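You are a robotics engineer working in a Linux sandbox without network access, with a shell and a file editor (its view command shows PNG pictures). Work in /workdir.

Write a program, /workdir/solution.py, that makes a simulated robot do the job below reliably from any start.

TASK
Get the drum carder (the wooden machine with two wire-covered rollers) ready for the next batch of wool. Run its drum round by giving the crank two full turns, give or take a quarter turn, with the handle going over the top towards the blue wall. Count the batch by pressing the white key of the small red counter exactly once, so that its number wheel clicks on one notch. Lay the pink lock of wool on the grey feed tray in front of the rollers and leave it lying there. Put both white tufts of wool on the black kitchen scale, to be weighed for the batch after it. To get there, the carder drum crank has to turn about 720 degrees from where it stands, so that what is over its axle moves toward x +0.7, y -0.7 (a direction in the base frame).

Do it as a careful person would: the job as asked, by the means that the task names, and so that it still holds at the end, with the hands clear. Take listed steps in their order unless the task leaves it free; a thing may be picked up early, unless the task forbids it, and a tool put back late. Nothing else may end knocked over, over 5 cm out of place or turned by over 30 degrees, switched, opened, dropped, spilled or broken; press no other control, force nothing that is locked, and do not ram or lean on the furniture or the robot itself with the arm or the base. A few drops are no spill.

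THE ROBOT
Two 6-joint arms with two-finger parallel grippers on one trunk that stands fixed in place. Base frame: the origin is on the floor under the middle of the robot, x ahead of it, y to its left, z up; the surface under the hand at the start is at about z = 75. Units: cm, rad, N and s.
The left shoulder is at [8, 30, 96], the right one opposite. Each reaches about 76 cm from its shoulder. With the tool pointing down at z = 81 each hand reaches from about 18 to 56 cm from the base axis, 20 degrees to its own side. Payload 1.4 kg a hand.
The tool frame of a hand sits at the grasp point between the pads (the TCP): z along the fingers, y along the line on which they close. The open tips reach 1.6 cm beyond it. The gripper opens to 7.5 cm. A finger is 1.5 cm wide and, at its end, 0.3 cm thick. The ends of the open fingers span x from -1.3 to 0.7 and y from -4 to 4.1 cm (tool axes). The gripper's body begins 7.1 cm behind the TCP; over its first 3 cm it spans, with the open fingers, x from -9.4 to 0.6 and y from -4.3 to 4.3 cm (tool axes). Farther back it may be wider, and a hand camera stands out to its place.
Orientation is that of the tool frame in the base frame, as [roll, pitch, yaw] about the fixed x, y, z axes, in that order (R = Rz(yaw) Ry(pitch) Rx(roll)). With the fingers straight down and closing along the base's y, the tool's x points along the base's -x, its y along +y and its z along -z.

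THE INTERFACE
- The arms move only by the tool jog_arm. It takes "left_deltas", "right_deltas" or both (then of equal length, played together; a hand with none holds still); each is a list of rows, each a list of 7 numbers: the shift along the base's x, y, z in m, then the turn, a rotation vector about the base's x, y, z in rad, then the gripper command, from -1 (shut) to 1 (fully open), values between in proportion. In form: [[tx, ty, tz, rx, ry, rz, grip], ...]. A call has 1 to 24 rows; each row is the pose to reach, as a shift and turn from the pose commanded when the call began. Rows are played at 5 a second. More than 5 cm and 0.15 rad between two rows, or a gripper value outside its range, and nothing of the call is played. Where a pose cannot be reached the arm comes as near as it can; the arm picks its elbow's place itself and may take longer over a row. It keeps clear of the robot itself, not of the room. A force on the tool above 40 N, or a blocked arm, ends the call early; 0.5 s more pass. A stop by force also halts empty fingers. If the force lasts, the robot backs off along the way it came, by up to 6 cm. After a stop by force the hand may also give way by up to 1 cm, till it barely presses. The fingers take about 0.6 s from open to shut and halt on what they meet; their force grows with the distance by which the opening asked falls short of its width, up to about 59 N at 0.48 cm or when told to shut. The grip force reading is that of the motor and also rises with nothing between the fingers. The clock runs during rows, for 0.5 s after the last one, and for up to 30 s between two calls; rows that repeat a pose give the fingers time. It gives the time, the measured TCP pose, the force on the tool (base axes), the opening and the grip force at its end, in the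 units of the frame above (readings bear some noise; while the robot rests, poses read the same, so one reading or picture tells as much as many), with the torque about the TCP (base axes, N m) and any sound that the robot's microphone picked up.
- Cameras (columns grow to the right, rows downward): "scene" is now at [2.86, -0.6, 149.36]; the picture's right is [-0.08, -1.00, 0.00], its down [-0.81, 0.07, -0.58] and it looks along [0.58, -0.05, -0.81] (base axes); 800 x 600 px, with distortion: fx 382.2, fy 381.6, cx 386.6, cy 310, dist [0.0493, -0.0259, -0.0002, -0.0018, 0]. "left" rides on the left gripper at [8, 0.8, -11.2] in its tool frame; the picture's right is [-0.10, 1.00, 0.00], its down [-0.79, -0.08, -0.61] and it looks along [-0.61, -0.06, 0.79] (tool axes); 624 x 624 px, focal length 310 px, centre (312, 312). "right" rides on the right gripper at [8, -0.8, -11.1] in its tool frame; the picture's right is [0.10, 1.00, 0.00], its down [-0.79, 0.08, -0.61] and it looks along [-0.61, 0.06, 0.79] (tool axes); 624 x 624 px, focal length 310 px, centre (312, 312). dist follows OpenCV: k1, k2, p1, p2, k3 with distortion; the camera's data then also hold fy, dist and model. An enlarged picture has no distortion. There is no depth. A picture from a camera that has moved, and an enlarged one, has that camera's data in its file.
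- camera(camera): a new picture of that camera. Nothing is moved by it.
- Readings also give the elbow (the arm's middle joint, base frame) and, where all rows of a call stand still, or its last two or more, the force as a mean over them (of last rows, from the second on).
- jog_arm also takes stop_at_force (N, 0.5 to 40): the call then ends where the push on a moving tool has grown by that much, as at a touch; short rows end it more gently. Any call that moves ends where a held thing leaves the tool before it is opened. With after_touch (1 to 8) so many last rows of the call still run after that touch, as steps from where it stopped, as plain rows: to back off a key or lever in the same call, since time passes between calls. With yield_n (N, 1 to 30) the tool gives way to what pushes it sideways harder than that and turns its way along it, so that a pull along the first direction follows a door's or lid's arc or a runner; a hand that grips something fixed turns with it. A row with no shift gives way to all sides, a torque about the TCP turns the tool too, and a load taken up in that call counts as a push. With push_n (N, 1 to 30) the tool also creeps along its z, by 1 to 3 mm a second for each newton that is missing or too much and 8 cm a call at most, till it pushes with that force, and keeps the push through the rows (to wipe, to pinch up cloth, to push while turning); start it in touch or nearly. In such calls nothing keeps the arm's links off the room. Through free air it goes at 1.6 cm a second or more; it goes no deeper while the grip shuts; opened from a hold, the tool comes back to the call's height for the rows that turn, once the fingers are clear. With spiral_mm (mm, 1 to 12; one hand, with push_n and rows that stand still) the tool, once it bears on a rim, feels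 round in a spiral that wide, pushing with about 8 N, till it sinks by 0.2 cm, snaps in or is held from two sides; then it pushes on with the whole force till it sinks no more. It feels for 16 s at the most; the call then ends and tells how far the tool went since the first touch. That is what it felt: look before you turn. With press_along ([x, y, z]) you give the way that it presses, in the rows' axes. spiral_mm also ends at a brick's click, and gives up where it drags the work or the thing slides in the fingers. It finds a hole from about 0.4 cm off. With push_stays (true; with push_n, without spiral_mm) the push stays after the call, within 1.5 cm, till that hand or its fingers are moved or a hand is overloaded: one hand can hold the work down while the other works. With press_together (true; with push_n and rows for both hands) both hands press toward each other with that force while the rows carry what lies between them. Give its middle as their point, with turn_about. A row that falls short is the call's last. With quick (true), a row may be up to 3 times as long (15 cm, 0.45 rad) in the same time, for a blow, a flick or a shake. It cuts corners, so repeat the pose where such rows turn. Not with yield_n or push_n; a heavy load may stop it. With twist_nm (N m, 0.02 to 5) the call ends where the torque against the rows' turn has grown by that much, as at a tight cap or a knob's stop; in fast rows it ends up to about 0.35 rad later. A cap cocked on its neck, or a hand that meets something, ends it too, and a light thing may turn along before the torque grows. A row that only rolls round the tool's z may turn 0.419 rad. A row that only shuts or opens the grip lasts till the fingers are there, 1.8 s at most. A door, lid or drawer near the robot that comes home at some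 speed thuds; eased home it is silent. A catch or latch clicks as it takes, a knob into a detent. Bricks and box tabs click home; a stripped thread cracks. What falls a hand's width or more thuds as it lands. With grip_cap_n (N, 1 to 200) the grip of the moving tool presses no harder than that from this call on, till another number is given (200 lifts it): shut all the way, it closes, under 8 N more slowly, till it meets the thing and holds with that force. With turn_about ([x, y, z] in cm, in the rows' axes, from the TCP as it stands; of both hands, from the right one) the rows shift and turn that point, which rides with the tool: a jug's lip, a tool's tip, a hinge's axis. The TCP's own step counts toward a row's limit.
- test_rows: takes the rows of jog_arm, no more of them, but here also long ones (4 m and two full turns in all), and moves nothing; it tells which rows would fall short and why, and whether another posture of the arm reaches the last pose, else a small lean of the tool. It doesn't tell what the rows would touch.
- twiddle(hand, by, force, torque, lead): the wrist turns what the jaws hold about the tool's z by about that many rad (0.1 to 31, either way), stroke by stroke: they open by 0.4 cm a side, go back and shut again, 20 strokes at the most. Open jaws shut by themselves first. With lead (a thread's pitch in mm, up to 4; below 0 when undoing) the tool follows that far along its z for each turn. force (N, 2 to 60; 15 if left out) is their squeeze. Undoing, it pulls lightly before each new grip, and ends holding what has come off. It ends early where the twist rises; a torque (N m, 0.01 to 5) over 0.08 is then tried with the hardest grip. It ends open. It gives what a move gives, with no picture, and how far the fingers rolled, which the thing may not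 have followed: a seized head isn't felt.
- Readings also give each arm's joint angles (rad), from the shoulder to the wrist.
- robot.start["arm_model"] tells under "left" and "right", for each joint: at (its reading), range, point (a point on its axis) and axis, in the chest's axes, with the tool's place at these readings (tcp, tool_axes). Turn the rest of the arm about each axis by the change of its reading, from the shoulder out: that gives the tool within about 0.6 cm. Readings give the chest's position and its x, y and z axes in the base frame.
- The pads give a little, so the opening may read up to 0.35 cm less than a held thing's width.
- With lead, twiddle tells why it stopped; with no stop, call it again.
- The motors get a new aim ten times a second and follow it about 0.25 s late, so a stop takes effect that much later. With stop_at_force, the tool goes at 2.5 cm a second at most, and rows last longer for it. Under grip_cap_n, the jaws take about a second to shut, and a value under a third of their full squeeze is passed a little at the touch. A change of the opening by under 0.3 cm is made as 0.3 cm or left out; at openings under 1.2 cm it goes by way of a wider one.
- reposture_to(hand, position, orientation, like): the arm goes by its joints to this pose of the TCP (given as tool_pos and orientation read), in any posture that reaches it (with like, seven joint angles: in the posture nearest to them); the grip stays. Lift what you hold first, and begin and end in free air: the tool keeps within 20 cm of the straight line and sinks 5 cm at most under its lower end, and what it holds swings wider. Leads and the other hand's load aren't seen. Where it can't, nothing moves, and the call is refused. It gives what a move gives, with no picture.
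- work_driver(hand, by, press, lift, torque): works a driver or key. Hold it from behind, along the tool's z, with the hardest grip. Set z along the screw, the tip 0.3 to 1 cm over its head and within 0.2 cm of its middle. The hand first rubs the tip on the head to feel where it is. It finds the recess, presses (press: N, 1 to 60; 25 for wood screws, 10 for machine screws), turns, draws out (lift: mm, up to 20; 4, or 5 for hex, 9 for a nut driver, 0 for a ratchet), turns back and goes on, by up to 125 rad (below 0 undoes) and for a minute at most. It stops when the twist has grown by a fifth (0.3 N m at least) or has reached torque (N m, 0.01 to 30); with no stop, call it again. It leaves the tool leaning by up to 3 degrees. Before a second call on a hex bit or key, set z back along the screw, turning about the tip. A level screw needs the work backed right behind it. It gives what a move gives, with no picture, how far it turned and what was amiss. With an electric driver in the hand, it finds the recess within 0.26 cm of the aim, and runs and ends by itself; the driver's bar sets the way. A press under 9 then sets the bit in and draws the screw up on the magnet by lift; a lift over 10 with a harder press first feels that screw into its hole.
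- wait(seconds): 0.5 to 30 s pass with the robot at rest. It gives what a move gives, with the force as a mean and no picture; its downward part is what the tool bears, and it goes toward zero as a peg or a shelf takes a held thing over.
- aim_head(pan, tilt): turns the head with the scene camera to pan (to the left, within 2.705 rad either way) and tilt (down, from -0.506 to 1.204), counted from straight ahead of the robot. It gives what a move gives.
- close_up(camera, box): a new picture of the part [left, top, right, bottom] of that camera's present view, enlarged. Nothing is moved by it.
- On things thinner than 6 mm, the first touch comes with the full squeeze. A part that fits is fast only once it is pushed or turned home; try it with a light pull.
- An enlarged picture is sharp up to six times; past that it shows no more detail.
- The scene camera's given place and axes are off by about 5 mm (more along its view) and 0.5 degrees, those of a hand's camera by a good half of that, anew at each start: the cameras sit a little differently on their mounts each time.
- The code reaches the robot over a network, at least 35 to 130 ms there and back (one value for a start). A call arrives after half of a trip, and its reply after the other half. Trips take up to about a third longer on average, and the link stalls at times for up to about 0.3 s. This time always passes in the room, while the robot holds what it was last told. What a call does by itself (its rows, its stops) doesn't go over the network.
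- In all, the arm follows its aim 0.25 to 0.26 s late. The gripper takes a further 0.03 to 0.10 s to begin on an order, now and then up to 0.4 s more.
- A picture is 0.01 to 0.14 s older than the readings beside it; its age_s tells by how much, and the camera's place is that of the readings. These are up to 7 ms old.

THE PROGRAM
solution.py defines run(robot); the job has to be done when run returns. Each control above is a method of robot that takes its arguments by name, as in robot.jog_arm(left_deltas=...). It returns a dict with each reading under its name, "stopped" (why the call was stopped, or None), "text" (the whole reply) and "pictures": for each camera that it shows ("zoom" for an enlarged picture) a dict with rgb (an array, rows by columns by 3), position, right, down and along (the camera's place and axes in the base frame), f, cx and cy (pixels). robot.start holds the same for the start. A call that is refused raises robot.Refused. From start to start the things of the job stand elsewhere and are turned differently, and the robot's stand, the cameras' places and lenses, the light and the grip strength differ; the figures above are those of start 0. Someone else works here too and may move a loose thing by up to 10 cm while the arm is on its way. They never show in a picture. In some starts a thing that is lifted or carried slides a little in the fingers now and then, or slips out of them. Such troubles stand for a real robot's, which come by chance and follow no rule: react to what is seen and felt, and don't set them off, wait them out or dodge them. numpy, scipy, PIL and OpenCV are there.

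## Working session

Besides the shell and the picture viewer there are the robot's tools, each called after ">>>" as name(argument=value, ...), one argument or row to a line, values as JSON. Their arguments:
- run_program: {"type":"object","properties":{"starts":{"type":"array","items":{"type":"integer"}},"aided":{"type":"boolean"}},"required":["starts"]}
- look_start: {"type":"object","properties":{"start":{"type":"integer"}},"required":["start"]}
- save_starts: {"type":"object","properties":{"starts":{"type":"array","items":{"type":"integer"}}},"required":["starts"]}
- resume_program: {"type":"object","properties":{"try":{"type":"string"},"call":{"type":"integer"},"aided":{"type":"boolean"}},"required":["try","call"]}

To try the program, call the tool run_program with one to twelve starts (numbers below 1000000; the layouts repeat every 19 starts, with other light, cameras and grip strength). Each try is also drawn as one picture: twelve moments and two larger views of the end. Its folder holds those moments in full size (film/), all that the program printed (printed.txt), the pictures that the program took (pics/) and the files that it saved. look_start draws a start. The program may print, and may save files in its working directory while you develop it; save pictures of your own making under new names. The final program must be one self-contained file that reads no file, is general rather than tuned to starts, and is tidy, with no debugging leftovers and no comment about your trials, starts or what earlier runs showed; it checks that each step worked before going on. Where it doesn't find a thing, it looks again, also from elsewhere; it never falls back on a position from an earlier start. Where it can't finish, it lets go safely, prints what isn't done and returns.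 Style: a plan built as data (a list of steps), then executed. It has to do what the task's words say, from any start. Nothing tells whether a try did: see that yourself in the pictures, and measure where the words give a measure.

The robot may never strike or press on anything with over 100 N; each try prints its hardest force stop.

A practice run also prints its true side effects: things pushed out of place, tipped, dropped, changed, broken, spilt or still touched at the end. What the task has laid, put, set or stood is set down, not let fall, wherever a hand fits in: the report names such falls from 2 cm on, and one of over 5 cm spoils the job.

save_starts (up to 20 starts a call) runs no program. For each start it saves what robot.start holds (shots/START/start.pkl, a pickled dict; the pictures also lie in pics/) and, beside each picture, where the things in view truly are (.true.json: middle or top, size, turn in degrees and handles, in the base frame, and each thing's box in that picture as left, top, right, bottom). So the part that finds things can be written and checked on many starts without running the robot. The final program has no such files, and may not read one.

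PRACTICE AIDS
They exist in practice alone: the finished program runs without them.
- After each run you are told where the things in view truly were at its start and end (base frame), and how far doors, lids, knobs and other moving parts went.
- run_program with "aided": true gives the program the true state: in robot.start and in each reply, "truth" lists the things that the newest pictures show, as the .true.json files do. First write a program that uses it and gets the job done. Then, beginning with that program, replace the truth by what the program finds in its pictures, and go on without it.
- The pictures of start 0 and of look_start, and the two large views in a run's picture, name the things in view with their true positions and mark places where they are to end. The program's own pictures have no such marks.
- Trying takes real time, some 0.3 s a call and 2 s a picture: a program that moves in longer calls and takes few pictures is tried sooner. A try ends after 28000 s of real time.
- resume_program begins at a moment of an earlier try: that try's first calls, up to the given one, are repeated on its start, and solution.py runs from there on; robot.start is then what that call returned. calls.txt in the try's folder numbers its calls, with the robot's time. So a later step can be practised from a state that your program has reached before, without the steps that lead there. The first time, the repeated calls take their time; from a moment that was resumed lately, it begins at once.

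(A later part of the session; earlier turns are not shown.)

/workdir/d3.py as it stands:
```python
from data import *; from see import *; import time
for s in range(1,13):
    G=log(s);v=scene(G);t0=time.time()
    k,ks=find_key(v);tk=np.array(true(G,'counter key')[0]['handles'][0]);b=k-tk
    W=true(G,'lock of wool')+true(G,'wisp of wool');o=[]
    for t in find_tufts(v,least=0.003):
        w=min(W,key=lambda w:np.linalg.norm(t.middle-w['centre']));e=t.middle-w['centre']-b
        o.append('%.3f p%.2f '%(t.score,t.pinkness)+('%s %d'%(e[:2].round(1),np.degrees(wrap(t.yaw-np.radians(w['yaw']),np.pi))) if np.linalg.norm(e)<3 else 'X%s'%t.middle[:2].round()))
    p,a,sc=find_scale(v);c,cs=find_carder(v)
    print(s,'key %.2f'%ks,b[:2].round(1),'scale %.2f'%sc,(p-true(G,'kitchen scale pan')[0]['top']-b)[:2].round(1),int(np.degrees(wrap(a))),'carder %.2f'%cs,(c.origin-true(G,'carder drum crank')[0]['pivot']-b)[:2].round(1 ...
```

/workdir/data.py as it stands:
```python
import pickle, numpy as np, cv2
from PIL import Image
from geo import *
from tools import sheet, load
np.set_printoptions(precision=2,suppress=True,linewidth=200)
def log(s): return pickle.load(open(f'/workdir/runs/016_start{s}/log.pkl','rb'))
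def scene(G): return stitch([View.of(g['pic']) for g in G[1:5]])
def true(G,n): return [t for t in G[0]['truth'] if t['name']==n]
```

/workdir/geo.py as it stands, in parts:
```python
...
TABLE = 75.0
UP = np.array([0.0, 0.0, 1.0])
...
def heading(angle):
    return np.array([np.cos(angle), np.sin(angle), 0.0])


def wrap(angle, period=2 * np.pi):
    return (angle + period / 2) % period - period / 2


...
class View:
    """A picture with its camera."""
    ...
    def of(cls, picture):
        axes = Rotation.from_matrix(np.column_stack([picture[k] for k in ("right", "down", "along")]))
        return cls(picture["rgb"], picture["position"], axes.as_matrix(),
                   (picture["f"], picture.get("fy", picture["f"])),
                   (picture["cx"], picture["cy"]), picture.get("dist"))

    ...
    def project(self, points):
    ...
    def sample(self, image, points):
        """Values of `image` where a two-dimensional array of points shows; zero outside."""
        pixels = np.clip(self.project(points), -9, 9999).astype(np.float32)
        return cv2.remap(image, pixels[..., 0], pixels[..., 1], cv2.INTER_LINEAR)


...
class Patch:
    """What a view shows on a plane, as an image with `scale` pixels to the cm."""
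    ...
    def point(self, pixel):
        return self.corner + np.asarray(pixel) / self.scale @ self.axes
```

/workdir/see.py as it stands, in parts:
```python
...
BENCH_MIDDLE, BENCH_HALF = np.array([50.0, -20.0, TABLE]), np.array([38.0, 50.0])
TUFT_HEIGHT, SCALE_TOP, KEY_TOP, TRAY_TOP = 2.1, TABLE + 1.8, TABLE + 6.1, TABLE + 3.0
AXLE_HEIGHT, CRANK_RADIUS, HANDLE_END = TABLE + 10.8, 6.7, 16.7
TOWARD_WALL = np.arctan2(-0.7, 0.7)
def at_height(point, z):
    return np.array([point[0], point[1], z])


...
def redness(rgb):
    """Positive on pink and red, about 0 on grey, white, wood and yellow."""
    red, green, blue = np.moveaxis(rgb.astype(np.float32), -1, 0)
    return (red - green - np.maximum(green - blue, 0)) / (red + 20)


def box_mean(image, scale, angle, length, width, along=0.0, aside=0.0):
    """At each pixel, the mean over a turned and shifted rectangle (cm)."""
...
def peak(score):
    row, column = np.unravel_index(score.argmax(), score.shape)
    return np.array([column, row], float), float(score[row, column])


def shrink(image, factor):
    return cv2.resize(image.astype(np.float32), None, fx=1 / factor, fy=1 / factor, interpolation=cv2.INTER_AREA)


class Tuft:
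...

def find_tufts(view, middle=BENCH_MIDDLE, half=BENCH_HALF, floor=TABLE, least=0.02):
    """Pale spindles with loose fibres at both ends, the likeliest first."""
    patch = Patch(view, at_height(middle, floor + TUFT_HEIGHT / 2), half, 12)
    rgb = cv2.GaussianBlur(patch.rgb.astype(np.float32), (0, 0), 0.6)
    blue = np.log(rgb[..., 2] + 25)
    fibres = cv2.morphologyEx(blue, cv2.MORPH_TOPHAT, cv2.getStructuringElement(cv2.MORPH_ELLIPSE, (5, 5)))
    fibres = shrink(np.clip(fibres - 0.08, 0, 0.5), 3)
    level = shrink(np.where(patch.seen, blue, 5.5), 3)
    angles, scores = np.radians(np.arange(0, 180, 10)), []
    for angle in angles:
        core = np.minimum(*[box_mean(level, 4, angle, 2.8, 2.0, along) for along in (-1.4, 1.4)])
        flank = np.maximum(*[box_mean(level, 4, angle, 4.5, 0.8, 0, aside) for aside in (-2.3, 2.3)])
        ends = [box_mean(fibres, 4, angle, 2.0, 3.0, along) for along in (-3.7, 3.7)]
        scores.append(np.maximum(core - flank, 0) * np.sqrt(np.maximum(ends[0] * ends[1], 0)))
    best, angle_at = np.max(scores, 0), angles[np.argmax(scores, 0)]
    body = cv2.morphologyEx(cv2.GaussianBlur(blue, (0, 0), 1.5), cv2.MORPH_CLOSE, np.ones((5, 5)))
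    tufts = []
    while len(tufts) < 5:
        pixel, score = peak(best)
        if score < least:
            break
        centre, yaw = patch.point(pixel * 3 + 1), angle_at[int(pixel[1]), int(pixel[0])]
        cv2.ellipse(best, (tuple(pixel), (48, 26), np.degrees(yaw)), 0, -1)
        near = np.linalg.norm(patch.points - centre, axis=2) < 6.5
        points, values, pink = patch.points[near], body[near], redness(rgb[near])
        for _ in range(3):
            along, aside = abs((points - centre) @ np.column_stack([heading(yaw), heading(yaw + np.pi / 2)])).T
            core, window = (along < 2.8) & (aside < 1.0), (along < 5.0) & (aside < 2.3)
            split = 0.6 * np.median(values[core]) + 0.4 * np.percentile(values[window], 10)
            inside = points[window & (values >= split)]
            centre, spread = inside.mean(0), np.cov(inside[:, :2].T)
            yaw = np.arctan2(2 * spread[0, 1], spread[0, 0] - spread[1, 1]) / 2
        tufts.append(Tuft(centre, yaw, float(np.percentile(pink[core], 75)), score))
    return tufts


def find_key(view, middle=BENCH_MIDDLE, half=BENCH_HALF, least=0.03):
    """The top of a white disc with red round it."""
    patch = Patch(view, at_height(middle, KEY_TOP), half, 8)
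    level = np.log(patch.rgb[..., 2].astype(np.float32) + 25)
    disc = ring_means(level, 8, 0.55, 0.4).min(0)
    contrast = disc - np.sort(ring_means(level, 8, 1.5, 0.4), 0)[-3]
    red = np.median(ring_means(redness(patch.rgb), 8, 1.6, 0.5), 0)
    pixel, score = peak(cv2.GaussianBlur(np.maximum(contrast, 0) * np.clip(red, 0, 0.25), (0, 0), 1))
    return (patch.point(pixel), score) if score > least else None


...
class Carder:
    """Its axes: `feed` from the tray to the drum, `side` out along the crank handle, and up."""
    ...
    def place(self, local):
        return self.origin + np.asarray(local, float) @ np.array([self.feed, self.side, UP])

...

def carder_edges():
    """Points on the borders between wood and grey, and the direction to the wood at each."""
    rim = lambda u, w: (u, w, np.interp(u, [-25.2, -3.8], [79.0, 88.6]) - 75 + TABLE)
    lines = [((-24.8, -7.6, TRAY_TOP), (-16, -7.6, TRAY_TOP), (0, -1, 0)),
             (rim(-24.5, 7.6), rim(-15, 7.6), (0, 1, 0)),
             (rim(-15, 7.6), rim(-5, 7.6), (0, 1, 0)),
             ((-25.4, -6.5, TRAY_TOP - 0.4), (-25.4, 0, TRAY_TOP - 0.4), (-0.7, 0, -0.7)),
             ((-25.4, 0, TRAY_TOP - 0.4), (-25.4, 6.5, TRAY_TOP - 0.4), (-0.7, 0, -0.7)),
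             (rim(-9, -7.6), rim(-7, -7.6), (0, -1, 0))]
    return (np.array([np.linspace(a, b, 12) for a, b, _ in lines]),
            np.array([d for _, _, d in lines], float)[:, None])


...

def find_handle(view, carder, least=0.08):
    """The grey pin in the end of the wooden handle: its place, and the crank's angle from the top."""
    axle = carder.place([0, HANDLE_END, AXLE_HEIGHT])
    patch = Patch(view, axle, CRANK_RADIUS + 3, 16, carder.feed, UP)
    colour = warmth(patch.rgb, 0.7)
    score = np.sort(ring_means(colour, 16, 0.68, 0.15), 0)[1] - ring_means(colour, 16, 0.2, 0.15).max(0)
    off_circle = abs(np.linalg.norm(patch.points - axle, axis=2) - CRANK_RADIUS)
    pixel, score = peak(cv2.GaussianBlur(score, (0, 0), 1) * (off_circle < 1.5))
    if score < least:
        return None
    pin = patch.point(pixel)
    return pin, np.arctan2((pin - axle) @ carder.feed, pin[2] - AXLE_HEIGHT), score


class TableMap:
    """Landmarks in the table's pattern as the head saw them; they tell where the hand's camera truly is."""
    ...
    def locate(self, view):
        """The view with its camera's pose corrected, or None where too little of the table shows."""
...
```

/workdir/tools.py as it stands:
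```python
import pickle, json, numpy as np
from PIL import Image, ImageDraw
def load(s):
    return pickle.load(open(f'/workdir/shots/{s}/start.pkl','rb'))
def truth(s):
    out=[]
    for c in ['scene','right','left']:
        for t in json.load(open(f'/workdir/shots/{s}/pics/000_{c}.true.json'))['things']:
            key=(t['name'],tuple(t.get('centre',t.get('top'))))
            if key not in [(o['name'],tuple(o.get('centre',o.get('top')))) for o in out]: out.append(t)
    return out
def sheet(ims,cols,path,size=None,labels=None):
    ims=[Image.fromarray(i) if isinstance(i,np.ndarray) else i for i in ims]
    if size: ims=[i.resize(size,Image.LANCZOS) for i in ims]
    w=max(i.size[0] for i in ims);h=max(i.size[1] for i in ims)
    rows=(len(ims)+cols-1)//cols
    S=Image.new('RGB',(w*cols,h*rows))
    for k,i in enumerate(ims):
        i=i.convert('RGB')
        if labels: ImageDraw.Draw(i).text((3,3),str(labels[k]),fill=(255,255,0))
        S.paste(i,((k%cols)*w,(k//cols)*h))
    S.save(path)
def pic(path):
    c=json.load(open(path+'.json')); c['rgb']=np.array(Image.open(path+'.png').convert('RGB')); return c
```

View /workdir/tmp/a.png

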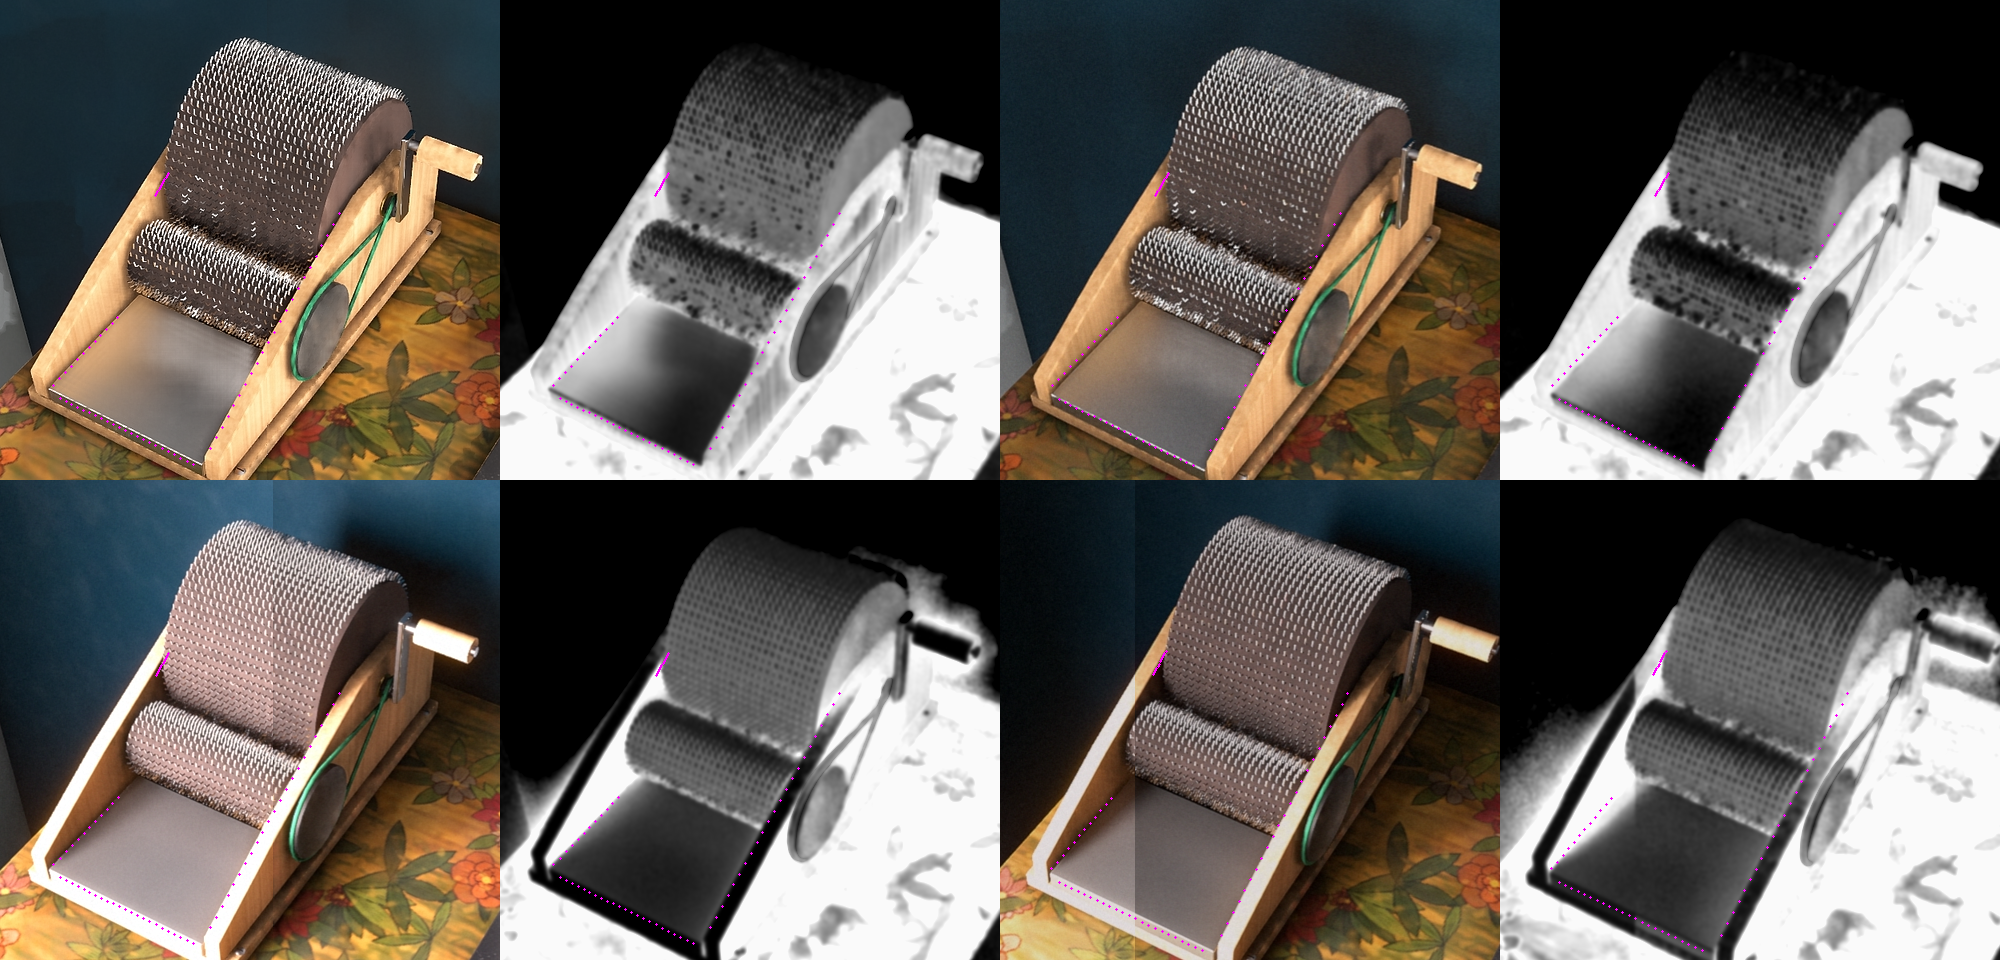

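```bash
cd /workdir; python - <<'EOF'
s=open('see.py').read()
a=s.index('def carder_edges');b=s.index('def find_handle')
new='''def carder_marks():
    """Rows of points on the carder, each with a direction and a colour channel.

    Channel 0: outlines, with the direction to their brighter side.
    Channel 1: the green belt round its pulley, with the direction across it.
    """
    rim = lambda u, w: (u, w, TABLE + np.interp(u, [-25.2, -3.8], [4.0, 13.6]))
    drum_top = lambda w: (6.0, w, AXLE_HEIGHT + 6.3)
    outlines = [(rim(-24, -9), rim(-16, -9), (0, 1, 0)), (rim(-16, -9), rim(-7, -9), (0, 1, 0)),
                (rim(-24.5, 7.6), rim(-15, 7.6), (0, 1, 0)), (rim(-15, 7.6), rim(-5, 7.6), (0, 1, 0)),
                (drum_top(-6), drum_top(6), (-0.7, 0, -0.7))]
    marks = [(np.linspace(a, b, 12), np.tile(direction, (12, 1)), 0) for a, b, direction in outlines]
    for first, last in ((60, 135), (135, 210)):
        angles = np.radians(np.linspace(first, last, 12))
        outward = np.column_stack([np.cos(angles), 0 * angles, np.sin(angles)])
        marks.append(((-11.7, 10.0, TABLE + 6.6) + 4.3 * outward, outward, 1))
    return marks


def find_carder(view, least=0.3):
    red, green, blue = np.moveaxis(cv2.GaussianBlur(view.rgb.astype(np.float32), (0, 0), 1), -1, 0)
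    channels = [np.log(red + 25), np.clip(6 * (green - np.maximum(red, blue)) / (green + 25), 0, 1.5)]
    marks = carder_marks()

    def fit(images, origins, yaw, gap):
        carder, scores = Carder(0, 0, yaw), []
        for points, directions, channel in marks:
            look = lambda by: view.sample(images[channel], origins[:, None] + carder.place(points + by * directions))
            step = look(0) - np.maximum(look(-1), look(1)) if channel else look(gap) - look(-gap)
            scores.append(np.tanh(2 * step).mean(1))
        return (np.mean(scores, 0) + np.sort(scores, 0)[1]) / 2

    coarse = [cv2.GaussianBlur(image, (0, 0), 4) for image in channels]
    origins = np.array([[x, y, 0.0] for x in np.arange(45, 100, 0.7) for y in np.arange(-60, 20, 0.7)])
    found = []
    for yaw in TOWARD_WALL + np.radians(np.arange(-32, 33, 4)):
        score = fit(coarse, origins, yaw, 0.7)
        found.append((score.max(), *origins[score.argmax(), :2], yaw))
    pose = np.array(max(found)[1:])
    for images, gap in ((coarse, 0.5), (channels, 0.2)):
        result = minimize(lambda p: -fit(images, np.array([[p[0], p[1], 0]]), p[2], gap)[0], pose, method="Nelder-Mead",
                          options={"initial_simplex": [pose, *(pose + np.diag([0.4, 0.4, 0.03]))]})
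        pose = result.x
    return (Carder(*pose), -result.fun) if -result.fun > least else None


'''
open('see.py','w').write(s[:a]+new+s[b:])
EOF
cat > d4.py <<'EOF'
from data import *; from see import *
ims=[]
for s in (1,6,9,12):
    G=log(s);v=scene(G);k,ks=find_key(v);b=k-np.array(true(G,'counter key')[0]['handles'][0])
    O=true(G,'carder drum crank')[0]['pivot']+b;c,sc=find_carder(v,-9);print(sc,c.origin-O,np.degrees(c.yaw))
    x,y=v.project(c.place([-8,0,84])).astype(int);y=max(y,230)
    a=cv2.resize(v.rgb[y-230:y+250,x-220:x+260],None,fx=1.5,fy=1.5)
    for p in v.project(c.place(np.vstack([m[0] for m in carder_marks()]+[[[0,HANDLE_END,92.5],[0,11.9,92.5],[-25.4,7.5,78],[-25.4,-7.5,78]]]))): cv2.circle(a,tuple(((p-[x-220,y-230]+.5)*1.5-.5).round().astype(int)),1,(255,0,255),-1)
    ims+=[a]
sheet(ims,2,'tmp/a.png')
EOF
python d4.py
```

```text
0.7086073160171509 [  0.58   0.2  -85.8 ] -44.42463906481115
0.822123110294342 [ -0.2   0.2 -85.8] -44.69866227721809
0.4952535927295685 [  0.26   0.13 -85.8 ] -45.09807016843073
0.4336651563644409 [  0.52  -0.97 -85.8 ] -47.74460938246393
```

View /workdir/tmp/a.png

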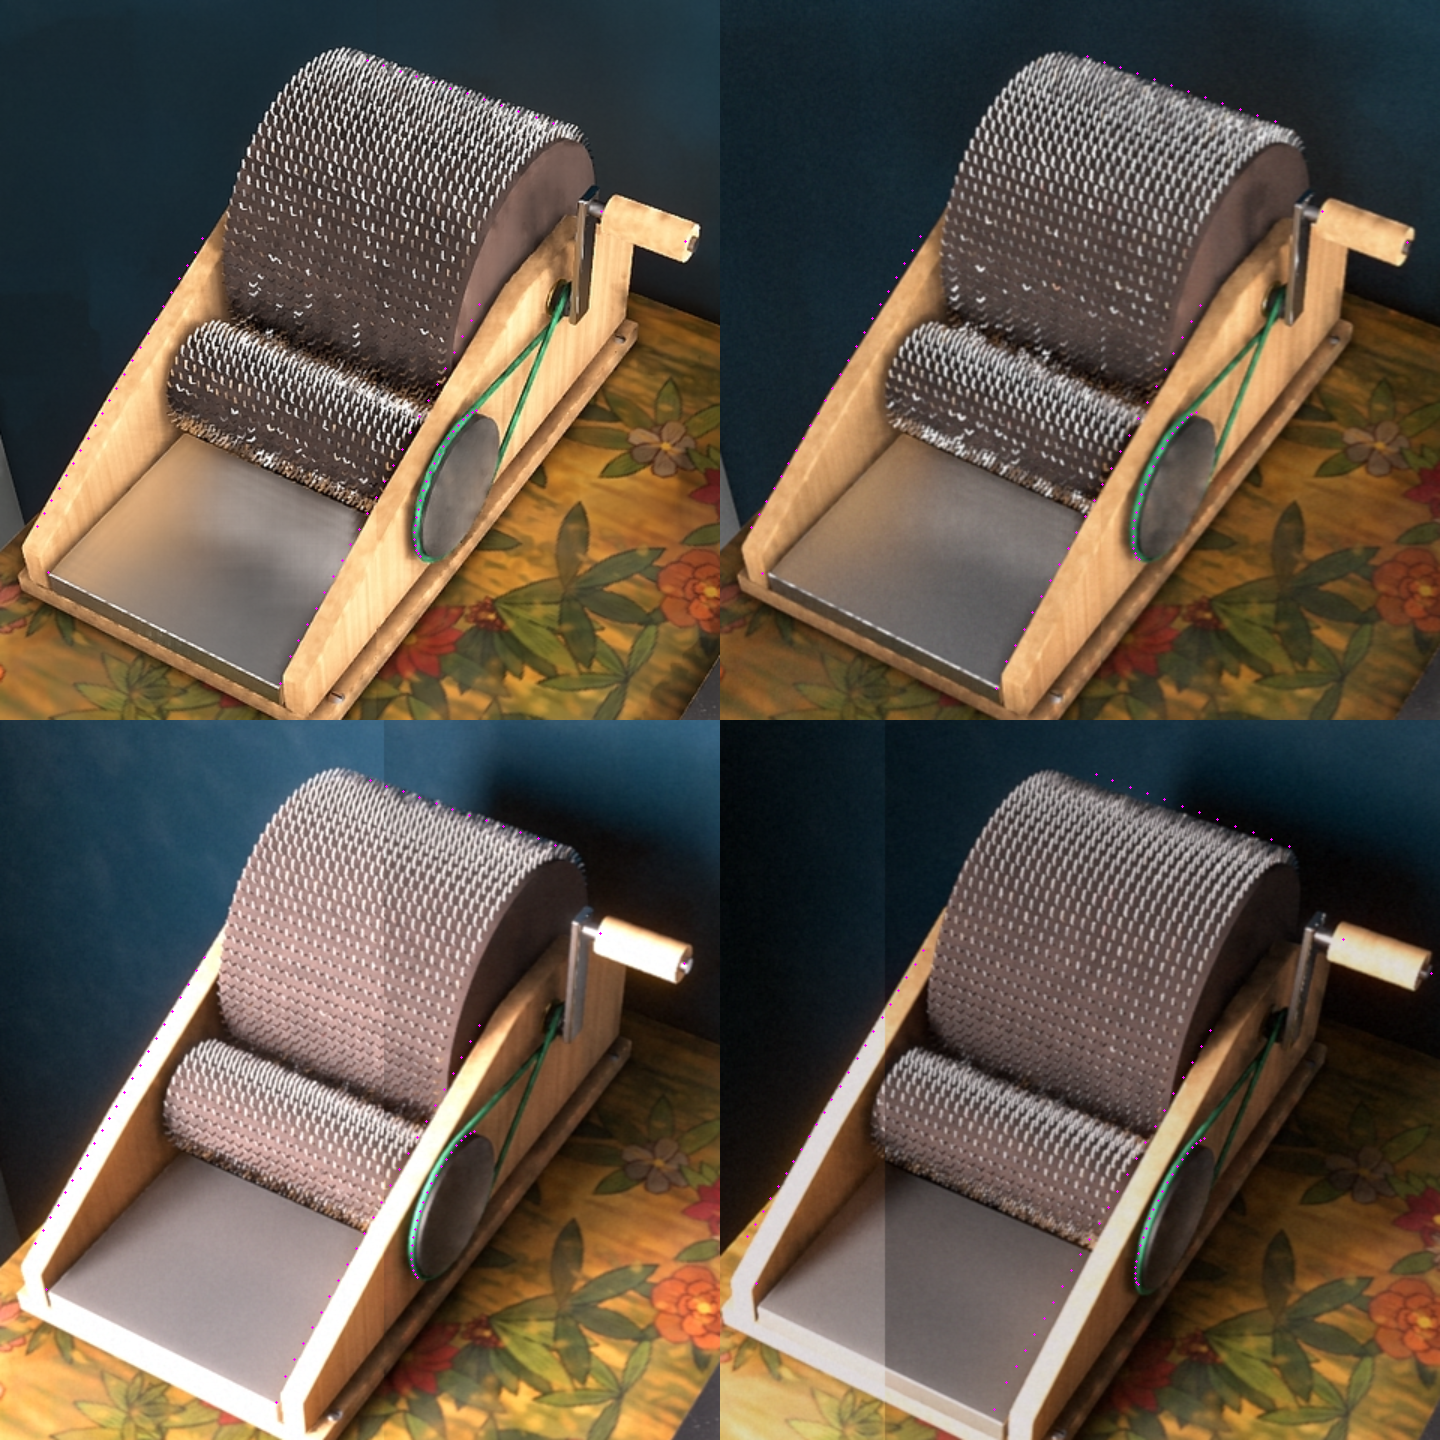

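```bash
cd /workdir; cat > d5.py <<'EOF'
from data import *; from see import *
from scipy.ndimage import map_coordinates
V=[];P=[]
def hfit(v,L,p):
    c=Carder(p[0],p[1],-np.pi/4);a=c.place([0,14,92.5]);n=np.cross(c.side,a-v.position);n/=np.linalg.norm(n)
    sc=0
    for sg in(-1,1):
        pts=c.place(np.linspace([0,14.3,92.5],[0,16,92.5],8))+sg*n
        sc+=(v.sample(L,pts[None]-sg*.15*n)-v.sample(L,pts[None]+sg*.15*n)).mean()
    an=np.radians(np.linspace(-10,100,8));pts=c.place(np.c_[np.cos(an)*.95,16.4+0*an,92.5-np.sin(an)*.95])
    return sc+(v.sample(L,pts[None]-.2*c.side)-v.sample(L,pts[None]+.2*c.side)).mean()
for s in range(1,13):
    G=log(s);v=scene(G);k,ks=find_key(v);b=k-np.array(true(G,'counter key')[0]['handles'][0])
    O=true(G,'carder drum crank')[0]['pivot']+b;L=cv2.GaussianBlur(v.rgb[...,0].astype(np.float32),(0,0),1)
    g=[(hfit(v,L,O[:2]+[x,y]),x,y) for x in np.arange(-1.2,1.21,.06) for y in np.arange(-1.2,1.21,.06)];m=max(g)
    print(s,np.round(m,2),(b[:2]+m[1:]).round(2));V.append(v);P.append(O[:2]+m[1:])
pickle.dump(P,open('tmp/P.pkl','wb'))
ims=[]
for w in(-9,7.6,10):
    A=0
    for v,p in zip(V,P):
        c=Carder(*p,-np.pi/4);A=A+Patch(v,c.place([-8,w,85]),(20,11),30,c.feed,-UP).rgb/12
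    A=A.astype(np.uint8)
    for u in range(-28,13,2):
        for z in range(74,97,2): cv2.circle(A,(int((u+28)*30),int((96-z)*30)),2 if u%10==0 or z%10==0 else 1,(255,0,255) if u%10 or z%10 else (0,255,255),-1)
    ims.append(A[100:,:900])
sheet(ims,2,'tmp/a.png')
EOF
python d5.py
```

```text
1 [540.69   0.3   -0.36] [ 0.38 -0.33]
2 [460.31   0.54  -0.12] [ 0.12 -0.34]
3 [517.03  -0.6    0.12] [-1.28 -0.23]
4 [476.74  -0.54   0.  ] [-1.59  0.4 ]
5 [409.34   0.     0.18] [-1.05 -0.29]
6 [490.72  -0.66   0.18] [-1.09  0.58]
7 [500.52  -0.06  -0.06] [-0.23  0.07]
8 [478.27  -0.6    0.12] [-1.52  0.15]
9 [442.    -0.12  -0.06] [0.33 0.22]
10 [487.23   0.3   -0.66] [ 0.25 -0.26]
11 [374.08  -0.12   0.36] [-0.29  1.39]
12 [444.19   0.12  -0.06] [-1.3   0.32]
```

View /workdir/tmp/a.png

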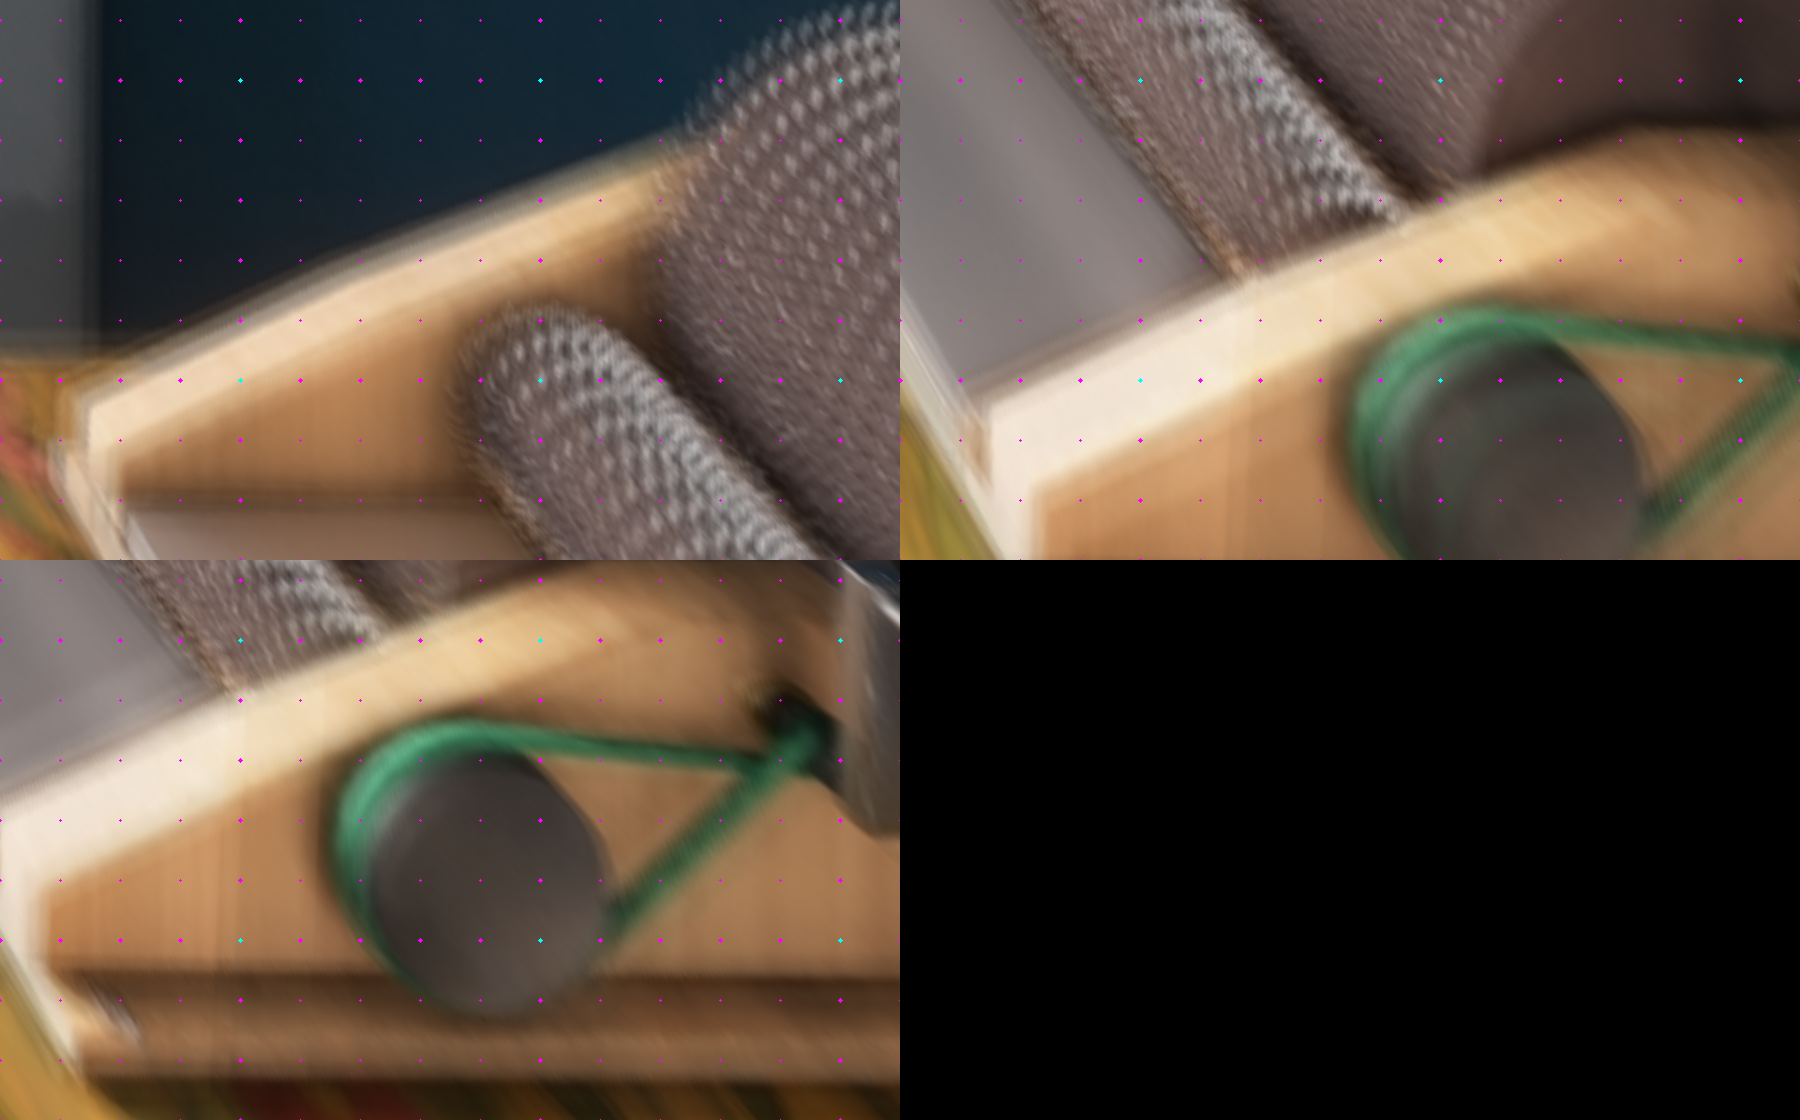

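```bash
cd /workdir; cat > d6.py <<'EOF'
from data import *; from see import *
P=pickle.load(open('tmp/P.pkl','rb'));V=[scene(log(s)) for s in range(1,13)];CH=[]
for v in V:
    red, green, blue = np.moveaxis(cv2.GaussianBlur(v.rgb.astype(np.float32), (0, 0), 1.5), -1, 0)
    CH.append([red,np.clip(6 * (green - np.maximum(red, blue)) / (green + 25), 0, 1.5),np.log(red+25)])
C=[Carder(*p,-np.pi/4) for p in P]
def ev(pts,ch): return np.mean([v.sample(h[ch],c.place(pts)[None]).mean() for v,h,c in zip(V,CH,C)])
an=np.radians(np.linspace(80,225,30));o=np.c_[np.cos(an),0*an,np.sin(an)]
print(max((ev([-11.7,w,81.6]+r*o,1),w,r) for w in np.arange(9,10.5,.1) for r in np.arange(3.8,5,.1)))
for u0,u1 in((-10,-4),(-7,-3)):
  for w in(9.6,):
    rng=np.arange(84.5,87.5,.1) if u0==-10 else np.arange(79,86,.1)
    print(u0,u1,max((ev(np.linspace([u0,w,a],[u1,w,b],12),1),a,b) for a in rng[:40] for b in rng[-30:]))
d=np.array([.7,0,.7])
print([(round(r,1),round(ev(np.linspace([0,-6,85.8],[0,6,85.8],30)+(r-.2)*d,2)-ev(np.linspace([0,-6,85.8],[0,6,85.8],30)+(r+.2)*d,2),2)) for r in np.arange(8,9.8,.2)])
EOF
python d6.py
```

```text
(np.float32(1.0555559), np.float64(9.499999999999998), np.float64(3.8))
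-10 -4 (np.float32(1.0852171), np.float64(85.89999999999992), np.float64(85.29999999999995))
-7 -3 (np.float32(0.5685817), np.float64(79.59999999999997), np.float64(83.19999999999976))
[(np.float64(8.0), np.float32(-0.03)), (np.float64(8.2), np.float32(0.03)), (np.float64(8.4), np.float32(0.16)), (np.float64(8.6), np.float32(0.38)), (np.float64(8.8), np.float32(0.69)), (np.float64(9.0), np.float32(0.72)), (np.float64(9.2), np.float32(0.35)), (np.float64(9.4), np.float32(0.07)), (np.float64(9.6), np.float32(0.02)), (np.float64(9.8), np.float32(0.01))]
```

```bash
cd /workdir; cat >> d6.py <<'EOF'
r=minimize(lambda x:-ev([x[0],9.6,x[1]]+x[2]*o,1),[-11.7,81.6,4],method='Nelder-Mead',options={'initial_simplex':[[-11.7,81.6,4],[-11.4,81.6,4],[-11.7,81.9,4],[-11.7,81.6,4.3]]});print(r.x,r.fun)
print(max((ev(np.linspace([-6.5,9.6,a],[-2,9.6,b],12),1),a,b) for a in np.arange(79,82,.1) for b in np.arange(83,86.5,.1)))
EOF
python d6.py | tail -2
```

```text
[-11.48  81.94   4.2 ] -1.080735683441162
(np.float32(0.68190867), np.float64(79.89999999999995), np.float64(84.39999999999992))
```

```bash
cd /workdir; python - <<'EOF'
s=open('see.py').read()
a=s.index('    rim = lambda u, w');b=s.index('    return marks')
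new='''    rim = lambda u, w: (u, w, TABLE + np.interp(u, [-25.2, -17, -3.8], [4.3, 8.4, 13.6]))
    drum_top = lambda w: (6.3, w, AXLE_HEIGHT + 6.3)
    lines = [(rim(-24, -9), rim(-17, -9), (0, 1, 0), 0), (rim(-17, -9), rim(-7, -9), (0, 1, 0), 0),
             (rim(-24.5, 7.6), rim(-17, 7.6), (0, 1, 0), 0), (rim(-17, 7.6), rim(-5, 7.6), (0, 1, 0), 0),
             (drum_top(-6), drum_top(6), (-0.7, 0, -0.7), 0),
             ((-10, 9.6, TABLE + 10.9), (-4, 9.6, TABLE + 10.3), UP, 1)]
    marks = [(np.linspace(a, b, 12), np.array(direction), channel) for a, b, direction, channel in lines]
    angles = np.radians(np.linspace(95, 215, 12))
    outward = np.column_stack([np.cos(angles), 0 * angles, np.sin(angles)])
    marks.append(((-11.5, 9.6, TABLE + 6.9) + 4.2 * outward, outward, 1))
'''
open('see.py','w').write(s[:a]+new+s[b:])
s=open('d3.py').read()
s=s.replace("(c.origin-true(G,'carder drum crank')[0]['pivot']-b)[:2].round(1)","(c.origin[:2]-pickle.load(open('tmp/P.pkl','rb'))[s-1]).round(1)")
open('d3.py','w').write(s)
EOF
python d3.py
```

```text
1 key 0.24 [0.1 0. ] scale 0.39 [-0.1 -0.1] -44 carder 0.82 [-0.2  0.2] -45.1 3.3s
    0.099 p0.02 [0.1 0. ] -4 | 0.081 p0.04 X[ 79. -15.] | 0.073 p0.03 X[ 83. -11.] | 0.064 p-0.01 [0.2 0.1] 4 | 0.061 p0.26 [0.3 0.3] 0
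2 key 0.17 [-0.4 -0.2] scale 0.43 [ 0.1 -0.2] -44 carder 0.77 [-0.2  0.4] -44.5 3.2s
    0.037 p-0.00 [0.3 0.4] 1 | 0.026 p-0.00 [0.  0.5] 4 | 0.023 p0.11 [-0.1  0.8] -2 | 0.020 p0.06 X[84. -7.] | 0.015 p0.02 X[ 82. -12.]
3 key 0.15 [-0.7 -0.3] scale 0.41 [-0.3 -0.1] -44 carder 0.89 [-0.3  0. ] -44.9 3.2s
    0.066 p0.05 X[84. -9.] | 0.051 p0.00 [0.1 0.4] -5 | 0.045 p0.05 X[ 80. -12.] | 0.043 p0.00 [-0.2 -0.3] 4 | 0.033 p0.05 X[ 77. -16.]
4 key 0.17 [-1.1  0.4] scale 0.42 [-0.3  0.2] -44 carder 0.87 [-0.2  0. ] -45.3 3.2s
    0.051 p-0.00 [0.  0.4] 3 | 0.049 p0.00 [-0.2  0.5] 3 | 0.039 p0.08 X[84. -7.] | 0.038 p0.08 [0.1 0.4] -2 | 0.018 p0.12 X[ 71. -17.]
5 key 0.13 [-1.1 -0.5] scale 0.41 [-0.3  0. ] -44 carder 0.92 [-0.5 -0.3] -45.6 3.2s
    0.105 p0.03 X[84. -9.] | 0.061 p-0.01 [-0.1  0.7] -7 | 0.056 p-0.02 [0.2 0.3] 2 | 0.037 p0.04 X[ 80. -13.] | 0.025 p-0.04 X[29.  8.]
6 key 0.23 [-0.4  0.4] scale 0.40 [-0.2  0.2] -44 carder 0.93 [-0.1 -0.1] -44.9 3.2s
    0.063 p0.00 [-0.4  0.6] 0 | 0.050 p0.03 X[85. -8.] | 0.048 p-0.01 [-0.2 -0.3] 4 | 0.047 p0.02 X[ 81. -11.] | 0.038 p0.03 X[ 77. -15.]
7 key 0.17 [-0.2  0.1] scale 0.43 [0.2 0.2] -44 carder 0.88 [-0.3  0.1] -45.2 3.4s
    0.062 p0.00 [-0.1  0.3] 0 | 0.042 p-0.00 [0.1 0.1] 3 | 0.037 p0.05 X[ 84. -16.] | 0.025 p0.03 X[ 81. -20.] | 0.022 p0.04 [-1.4  0.5] -16
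8 key 0.13 [-0.9  0. ] scale 0.29 [-0.1 -0.1] -44 carder 0.92 [-0.2  0. ] -44.7 3.4s
    0.100 p0.09 X[ 80. -12.] | 0.085 p0.11 X[84. -8.] | 0.064 p0.01 [-0.2 -0. ] 5 | 0.061 p0.01 [0.1 0.2] -5 | 0.058 p0.10 X[ 76. -15.]
9 key 0.14 [0.4 0.3] scale 0.40 [-0.1 -0. ] -44 carder 0.74 [0.  0.1] -45.2 3.2s
    0.040 p0.09 X[85. -8.] | 0.031 p0.00 [0.1 0.6] -7 | 0.025 p0.01 [-0.   0.3] 5 | 0.022 p0.05 [0.1 0.5] -3 | 0.018 p-0.07 X[ 39. -26.]
10 key 0.22 [-0.1  0.4] scale 0.41 [-0.3 -0.2] -44 carder 0.82 [-0.1  0.2] -45.8 3.2s
    0.102 p0.06 X[ 82. -12.] | 0.076 p-0.00 [0.3 0.2] 2 | 0.060 p0.06 X[ 78. -16.] | 0.060 p0.03 [-0.1  1.2] 5 | 0.055 p0.19 [0.2 0.5] -3
11 key 0.18 [-0.2  1. ] scale 0.41 [0.2 0.2] -44 carder 0.85 [-0.3  0.3] -44.6 3.3s
    0.049 p0.02 X[ 82. -10.] | 0.045 p0.01 [0.3 1. ] -4 | 0.039 p0.00 [-0.1  0.4] 3 | 0.036 p0.04 X[85. -7.] | 0.034 p0.02 X[ 78. -14.]
12 key 0.11 [-1.4  0.4] scale 0.42 [-0.1 -0.2] -44 carder 0.79 [-0.3 -0. ] -45.1 3.3s
    0.045 p0.03 [-0.1  0.5] 8 | 0.025 p0.08 [0.1 0.5] -2 | 0.023 p0.03 [0.2 0.3] 5 | 0.019 p0.11 X[ 69. -30.] | 0.018 p0.04 X[37. -7.]
```

```bash
cd /workdir; python - <<'EOF'
s=open('see.py').read()
a=s.index('def find_tufts');b=s.index('def find_key')
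new='''def find_tufts(view, middle=BENCH_MIDDLE, half=BENCH_HALF, floor=TABLE, least=0.02):
    """Solid pale spindles with loose fibres at both ends, the likeliest first."""
    patch = Patch(view, at_height(middle, floor + TUFT_HEIGHT / 2), half, 12)
    rgb = cv2.GaussianBlur(patch.rgb.astype(np.float32), (0, 0), 0.6)
    blue = np.log(rgb[..., 2] + 25)
    solid = cv2.morphologyEx(blue, cv2.MORPH_OPEN, cv2.getStructuringElement(cv2.MORPH_ELLIPSE, (5, 5)))
    fibres = shrink(np.clip(blue - solid - 0.06, 0, 0.3), 3)
    level = shrink(np.where(patch.seen, solid, 5.5), 3)
    angles, scores = np.radians(np.arange(0, 180, 6)), []
    for angle in angles:
        core = [box_mean(level, 4, angle, 3.2, 2.2, along) for along in (-1.6, 1.6)]
        flanks = [box_mean(level, 4, angle, 5.5, 1.0, 0, aside) for aside in (-2.1, 2.1)]
        ends = [box_mean(fibres, 4, angle, 2.4, 3.4, along) for along in (-3.8, 3.8)]
        contrast = (np.min(core, 0) + np.mean(core, 0) - np.max(flanks, 0) - np.mean(flanks, 0)) / 2
        scores.append(np.maximum(contrast - 0.15, 0) * np.sqrt(np.clip(np.min(ends, 0) - 0.012, 0, 0.04) / 0.04))
    best, angle_at = np.max(scores, 0), angles[np.argmax(scores, 0)]
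    pinkness, tufts = redness(rgb), []
    while len(tufts) < 5:
        pixel, score = peak(best)
        if score < least:
            break
        centre, yaw = patch.point(pixel * 3 + 1), angle_at[int(pixel[1]), int(pixel[0])]
        cv2.ellipse(best, (tuple(pixel), (48, 26), np.degrees(yaw)), 0, -1)
        offsets = patch.points - centre
        body = (abs(offsets @ heading(yaw)) < 3.2) & (abs(offsets @ heading(yaw + np.pi / 2)) < 1.2)
        tufts.append(Tuft(centre, yaw, float(np.percentile(pinkness[body], 80)), score))
    return tufts


'''
open('see.py','w').write(s[:a]+new+s[b:])
EOF
cat > d7.py <<'EOF'
from data import *; from see import *; import time,sys
def rep(T,W,b):
    o=[]
    for t in T:
        w=min(W,key=lambda w:np.linalg.norm(t.middle-w['centre']));e=t.middle-w['centre']-b;y=np.radians(w['yaw'])
        o.append('%.2f p%.2f '%(t.score,t.pinkness)+('%.1f %.1f %d'%(e@heading(y),e@heading(y+np.pi/2),np.degrees(wrap(t.yaw-y,np.pi))) if np.linalg.norm(e)<3 else 'X%d,%d'%tuple(t.middle[:2].round())))
    return ' | '.join(o)
for s in range(1,13):
    G=log(s);v=scene(G)
    k,ks=find_key(v);tk=np.array(true(G,'counter key')[0]['handles'][0]);b=k-tk
    W=true(G,'lock of wool')+true(G,'wisp of wool')
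    print(s,rep(find_tufts(v),W,b))
EOF
python d7.py
```

```text
1 0.86 p0.02 0.3 -0.1 0 | 0.85 p-0.01 -0.3 0.0 3 | 0.79 p0.27 -0.3 -0.1 -3 | 0.45 p0.04 X78,-17 | 0.34 p0.04 X83,-12
2 0.64 p-0.00 0.2 0.3 2 | 0.50 p-0.00 -0.3 -0.3 -3 | 0.49 p0.17 -0.6 -0.5 3 | 0.26 p0.01 X88,-6 | 0.21 p0.01 X78,-16
3 0.71 p0.01 0.2 0.2 0 | 0.70 p0.00 0.5 0.1 4 | 0.50 p0.23 -0.3 -0.2 1 | 0.30 p0.05 X82,-11 | 0.30 p0.05 X88,-8
4 0.71 p0.01 -0.5 0.3 4 | 0.69 p0.00 0.6 0.3 4 | 0.66 p0.17 -0.1 -0.1 -3 | 0.42 p0.02 X88,-6 | 0.23 p0.03 X71,-18
5 0.77 p-0.01 -0.2 -0.1 9 | 0.68 p0.00 0.5 0.2 -6 | 0.42 p-0.04 X27,7 | 0.41 p0.03 X88,-8 | 0.24 p0.01 X71,-19
6 0.90 p0.02 -0.3 0.3 3 | 0.82 p-0.01 0.2 0.1 9 | 0.61 p0.23 0.0 0.2 3 | 0.39 p0.03 X82,-11 | 0.35 p0.04 X77,-16
7 0.74 p0.01 0.4 -0.1 -8 | 0.62 p0.00 -0.3 0.0 9 | 0.48 p0.18 -0.6 -0.0 6 | 0.36 p0.03 X88,-14 | 0.33 p0.02 X80,-21
8 0.78 p0.01 0.1 0.3 -2 | 0.73 p0.16 -0.1 0.1 -3 | 0.72 p0.01 0.4 0.3 0 | 0.37 p0.10 X80,-13 | 0.36 p0.11 X88,-7
9 0.51 p0.02 0.3 0.3 2 | 0.49 p0.00 0.3 0.2 -9 | 0.43 p0.17 0.0 -0.0 3 | 0.24 p0.10 X88,-9 | 0.21 p-0.00 X75,-20
10 0.95 p-0.00 -0.2 0.1 1 | 0.84 p0.24 -0.8 -0.1 -3 | 0.72 p0.05 -0.6 0.2 0 | 0.35 p0.06 X78,-17 | 0.33 p0.06 X84,-11
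11 0.65 p0.00 0.0 -0.5 4 | 0.62 p0.03 0.2 0.6 -2 | 0.54 p0.23 -0.3 -0.5 3 | 0.39 p0.04 X83,-9 | 0.37 p0.03 X78,-15
12 0.68 p0.03 -0.0 -0.3 0 | 0.46 p0.14 -0.2 -0.2 -9 | 0.45 p0.03 0.6 0.2 1 | 0.27 p0.06 X77,-23 | 0.25 p0.07 X73,-28
```

```bash
cd /workdir; python -c "
from data import *; from see import *
G=log(5);v=scene(G);M=TableMap(v)
ims=[Patch(v,[34,8,76],12,18).rgb[::-1]]
for s in (5,7,9,12,1):
    G=log(s);v=scene(G);M=TableMap(v);h=M.locate(View.of(G[-1]['pic']))
    c=sorted(true(G,'lock of wool'),key=lambda t:-t['centre'][1])[0]['centre']
    ims.append(Patch(h,c,12,18).rgb[::-1])
sheet(ims,3,'tmp/a.png')
"
```

```text
(no output)
```

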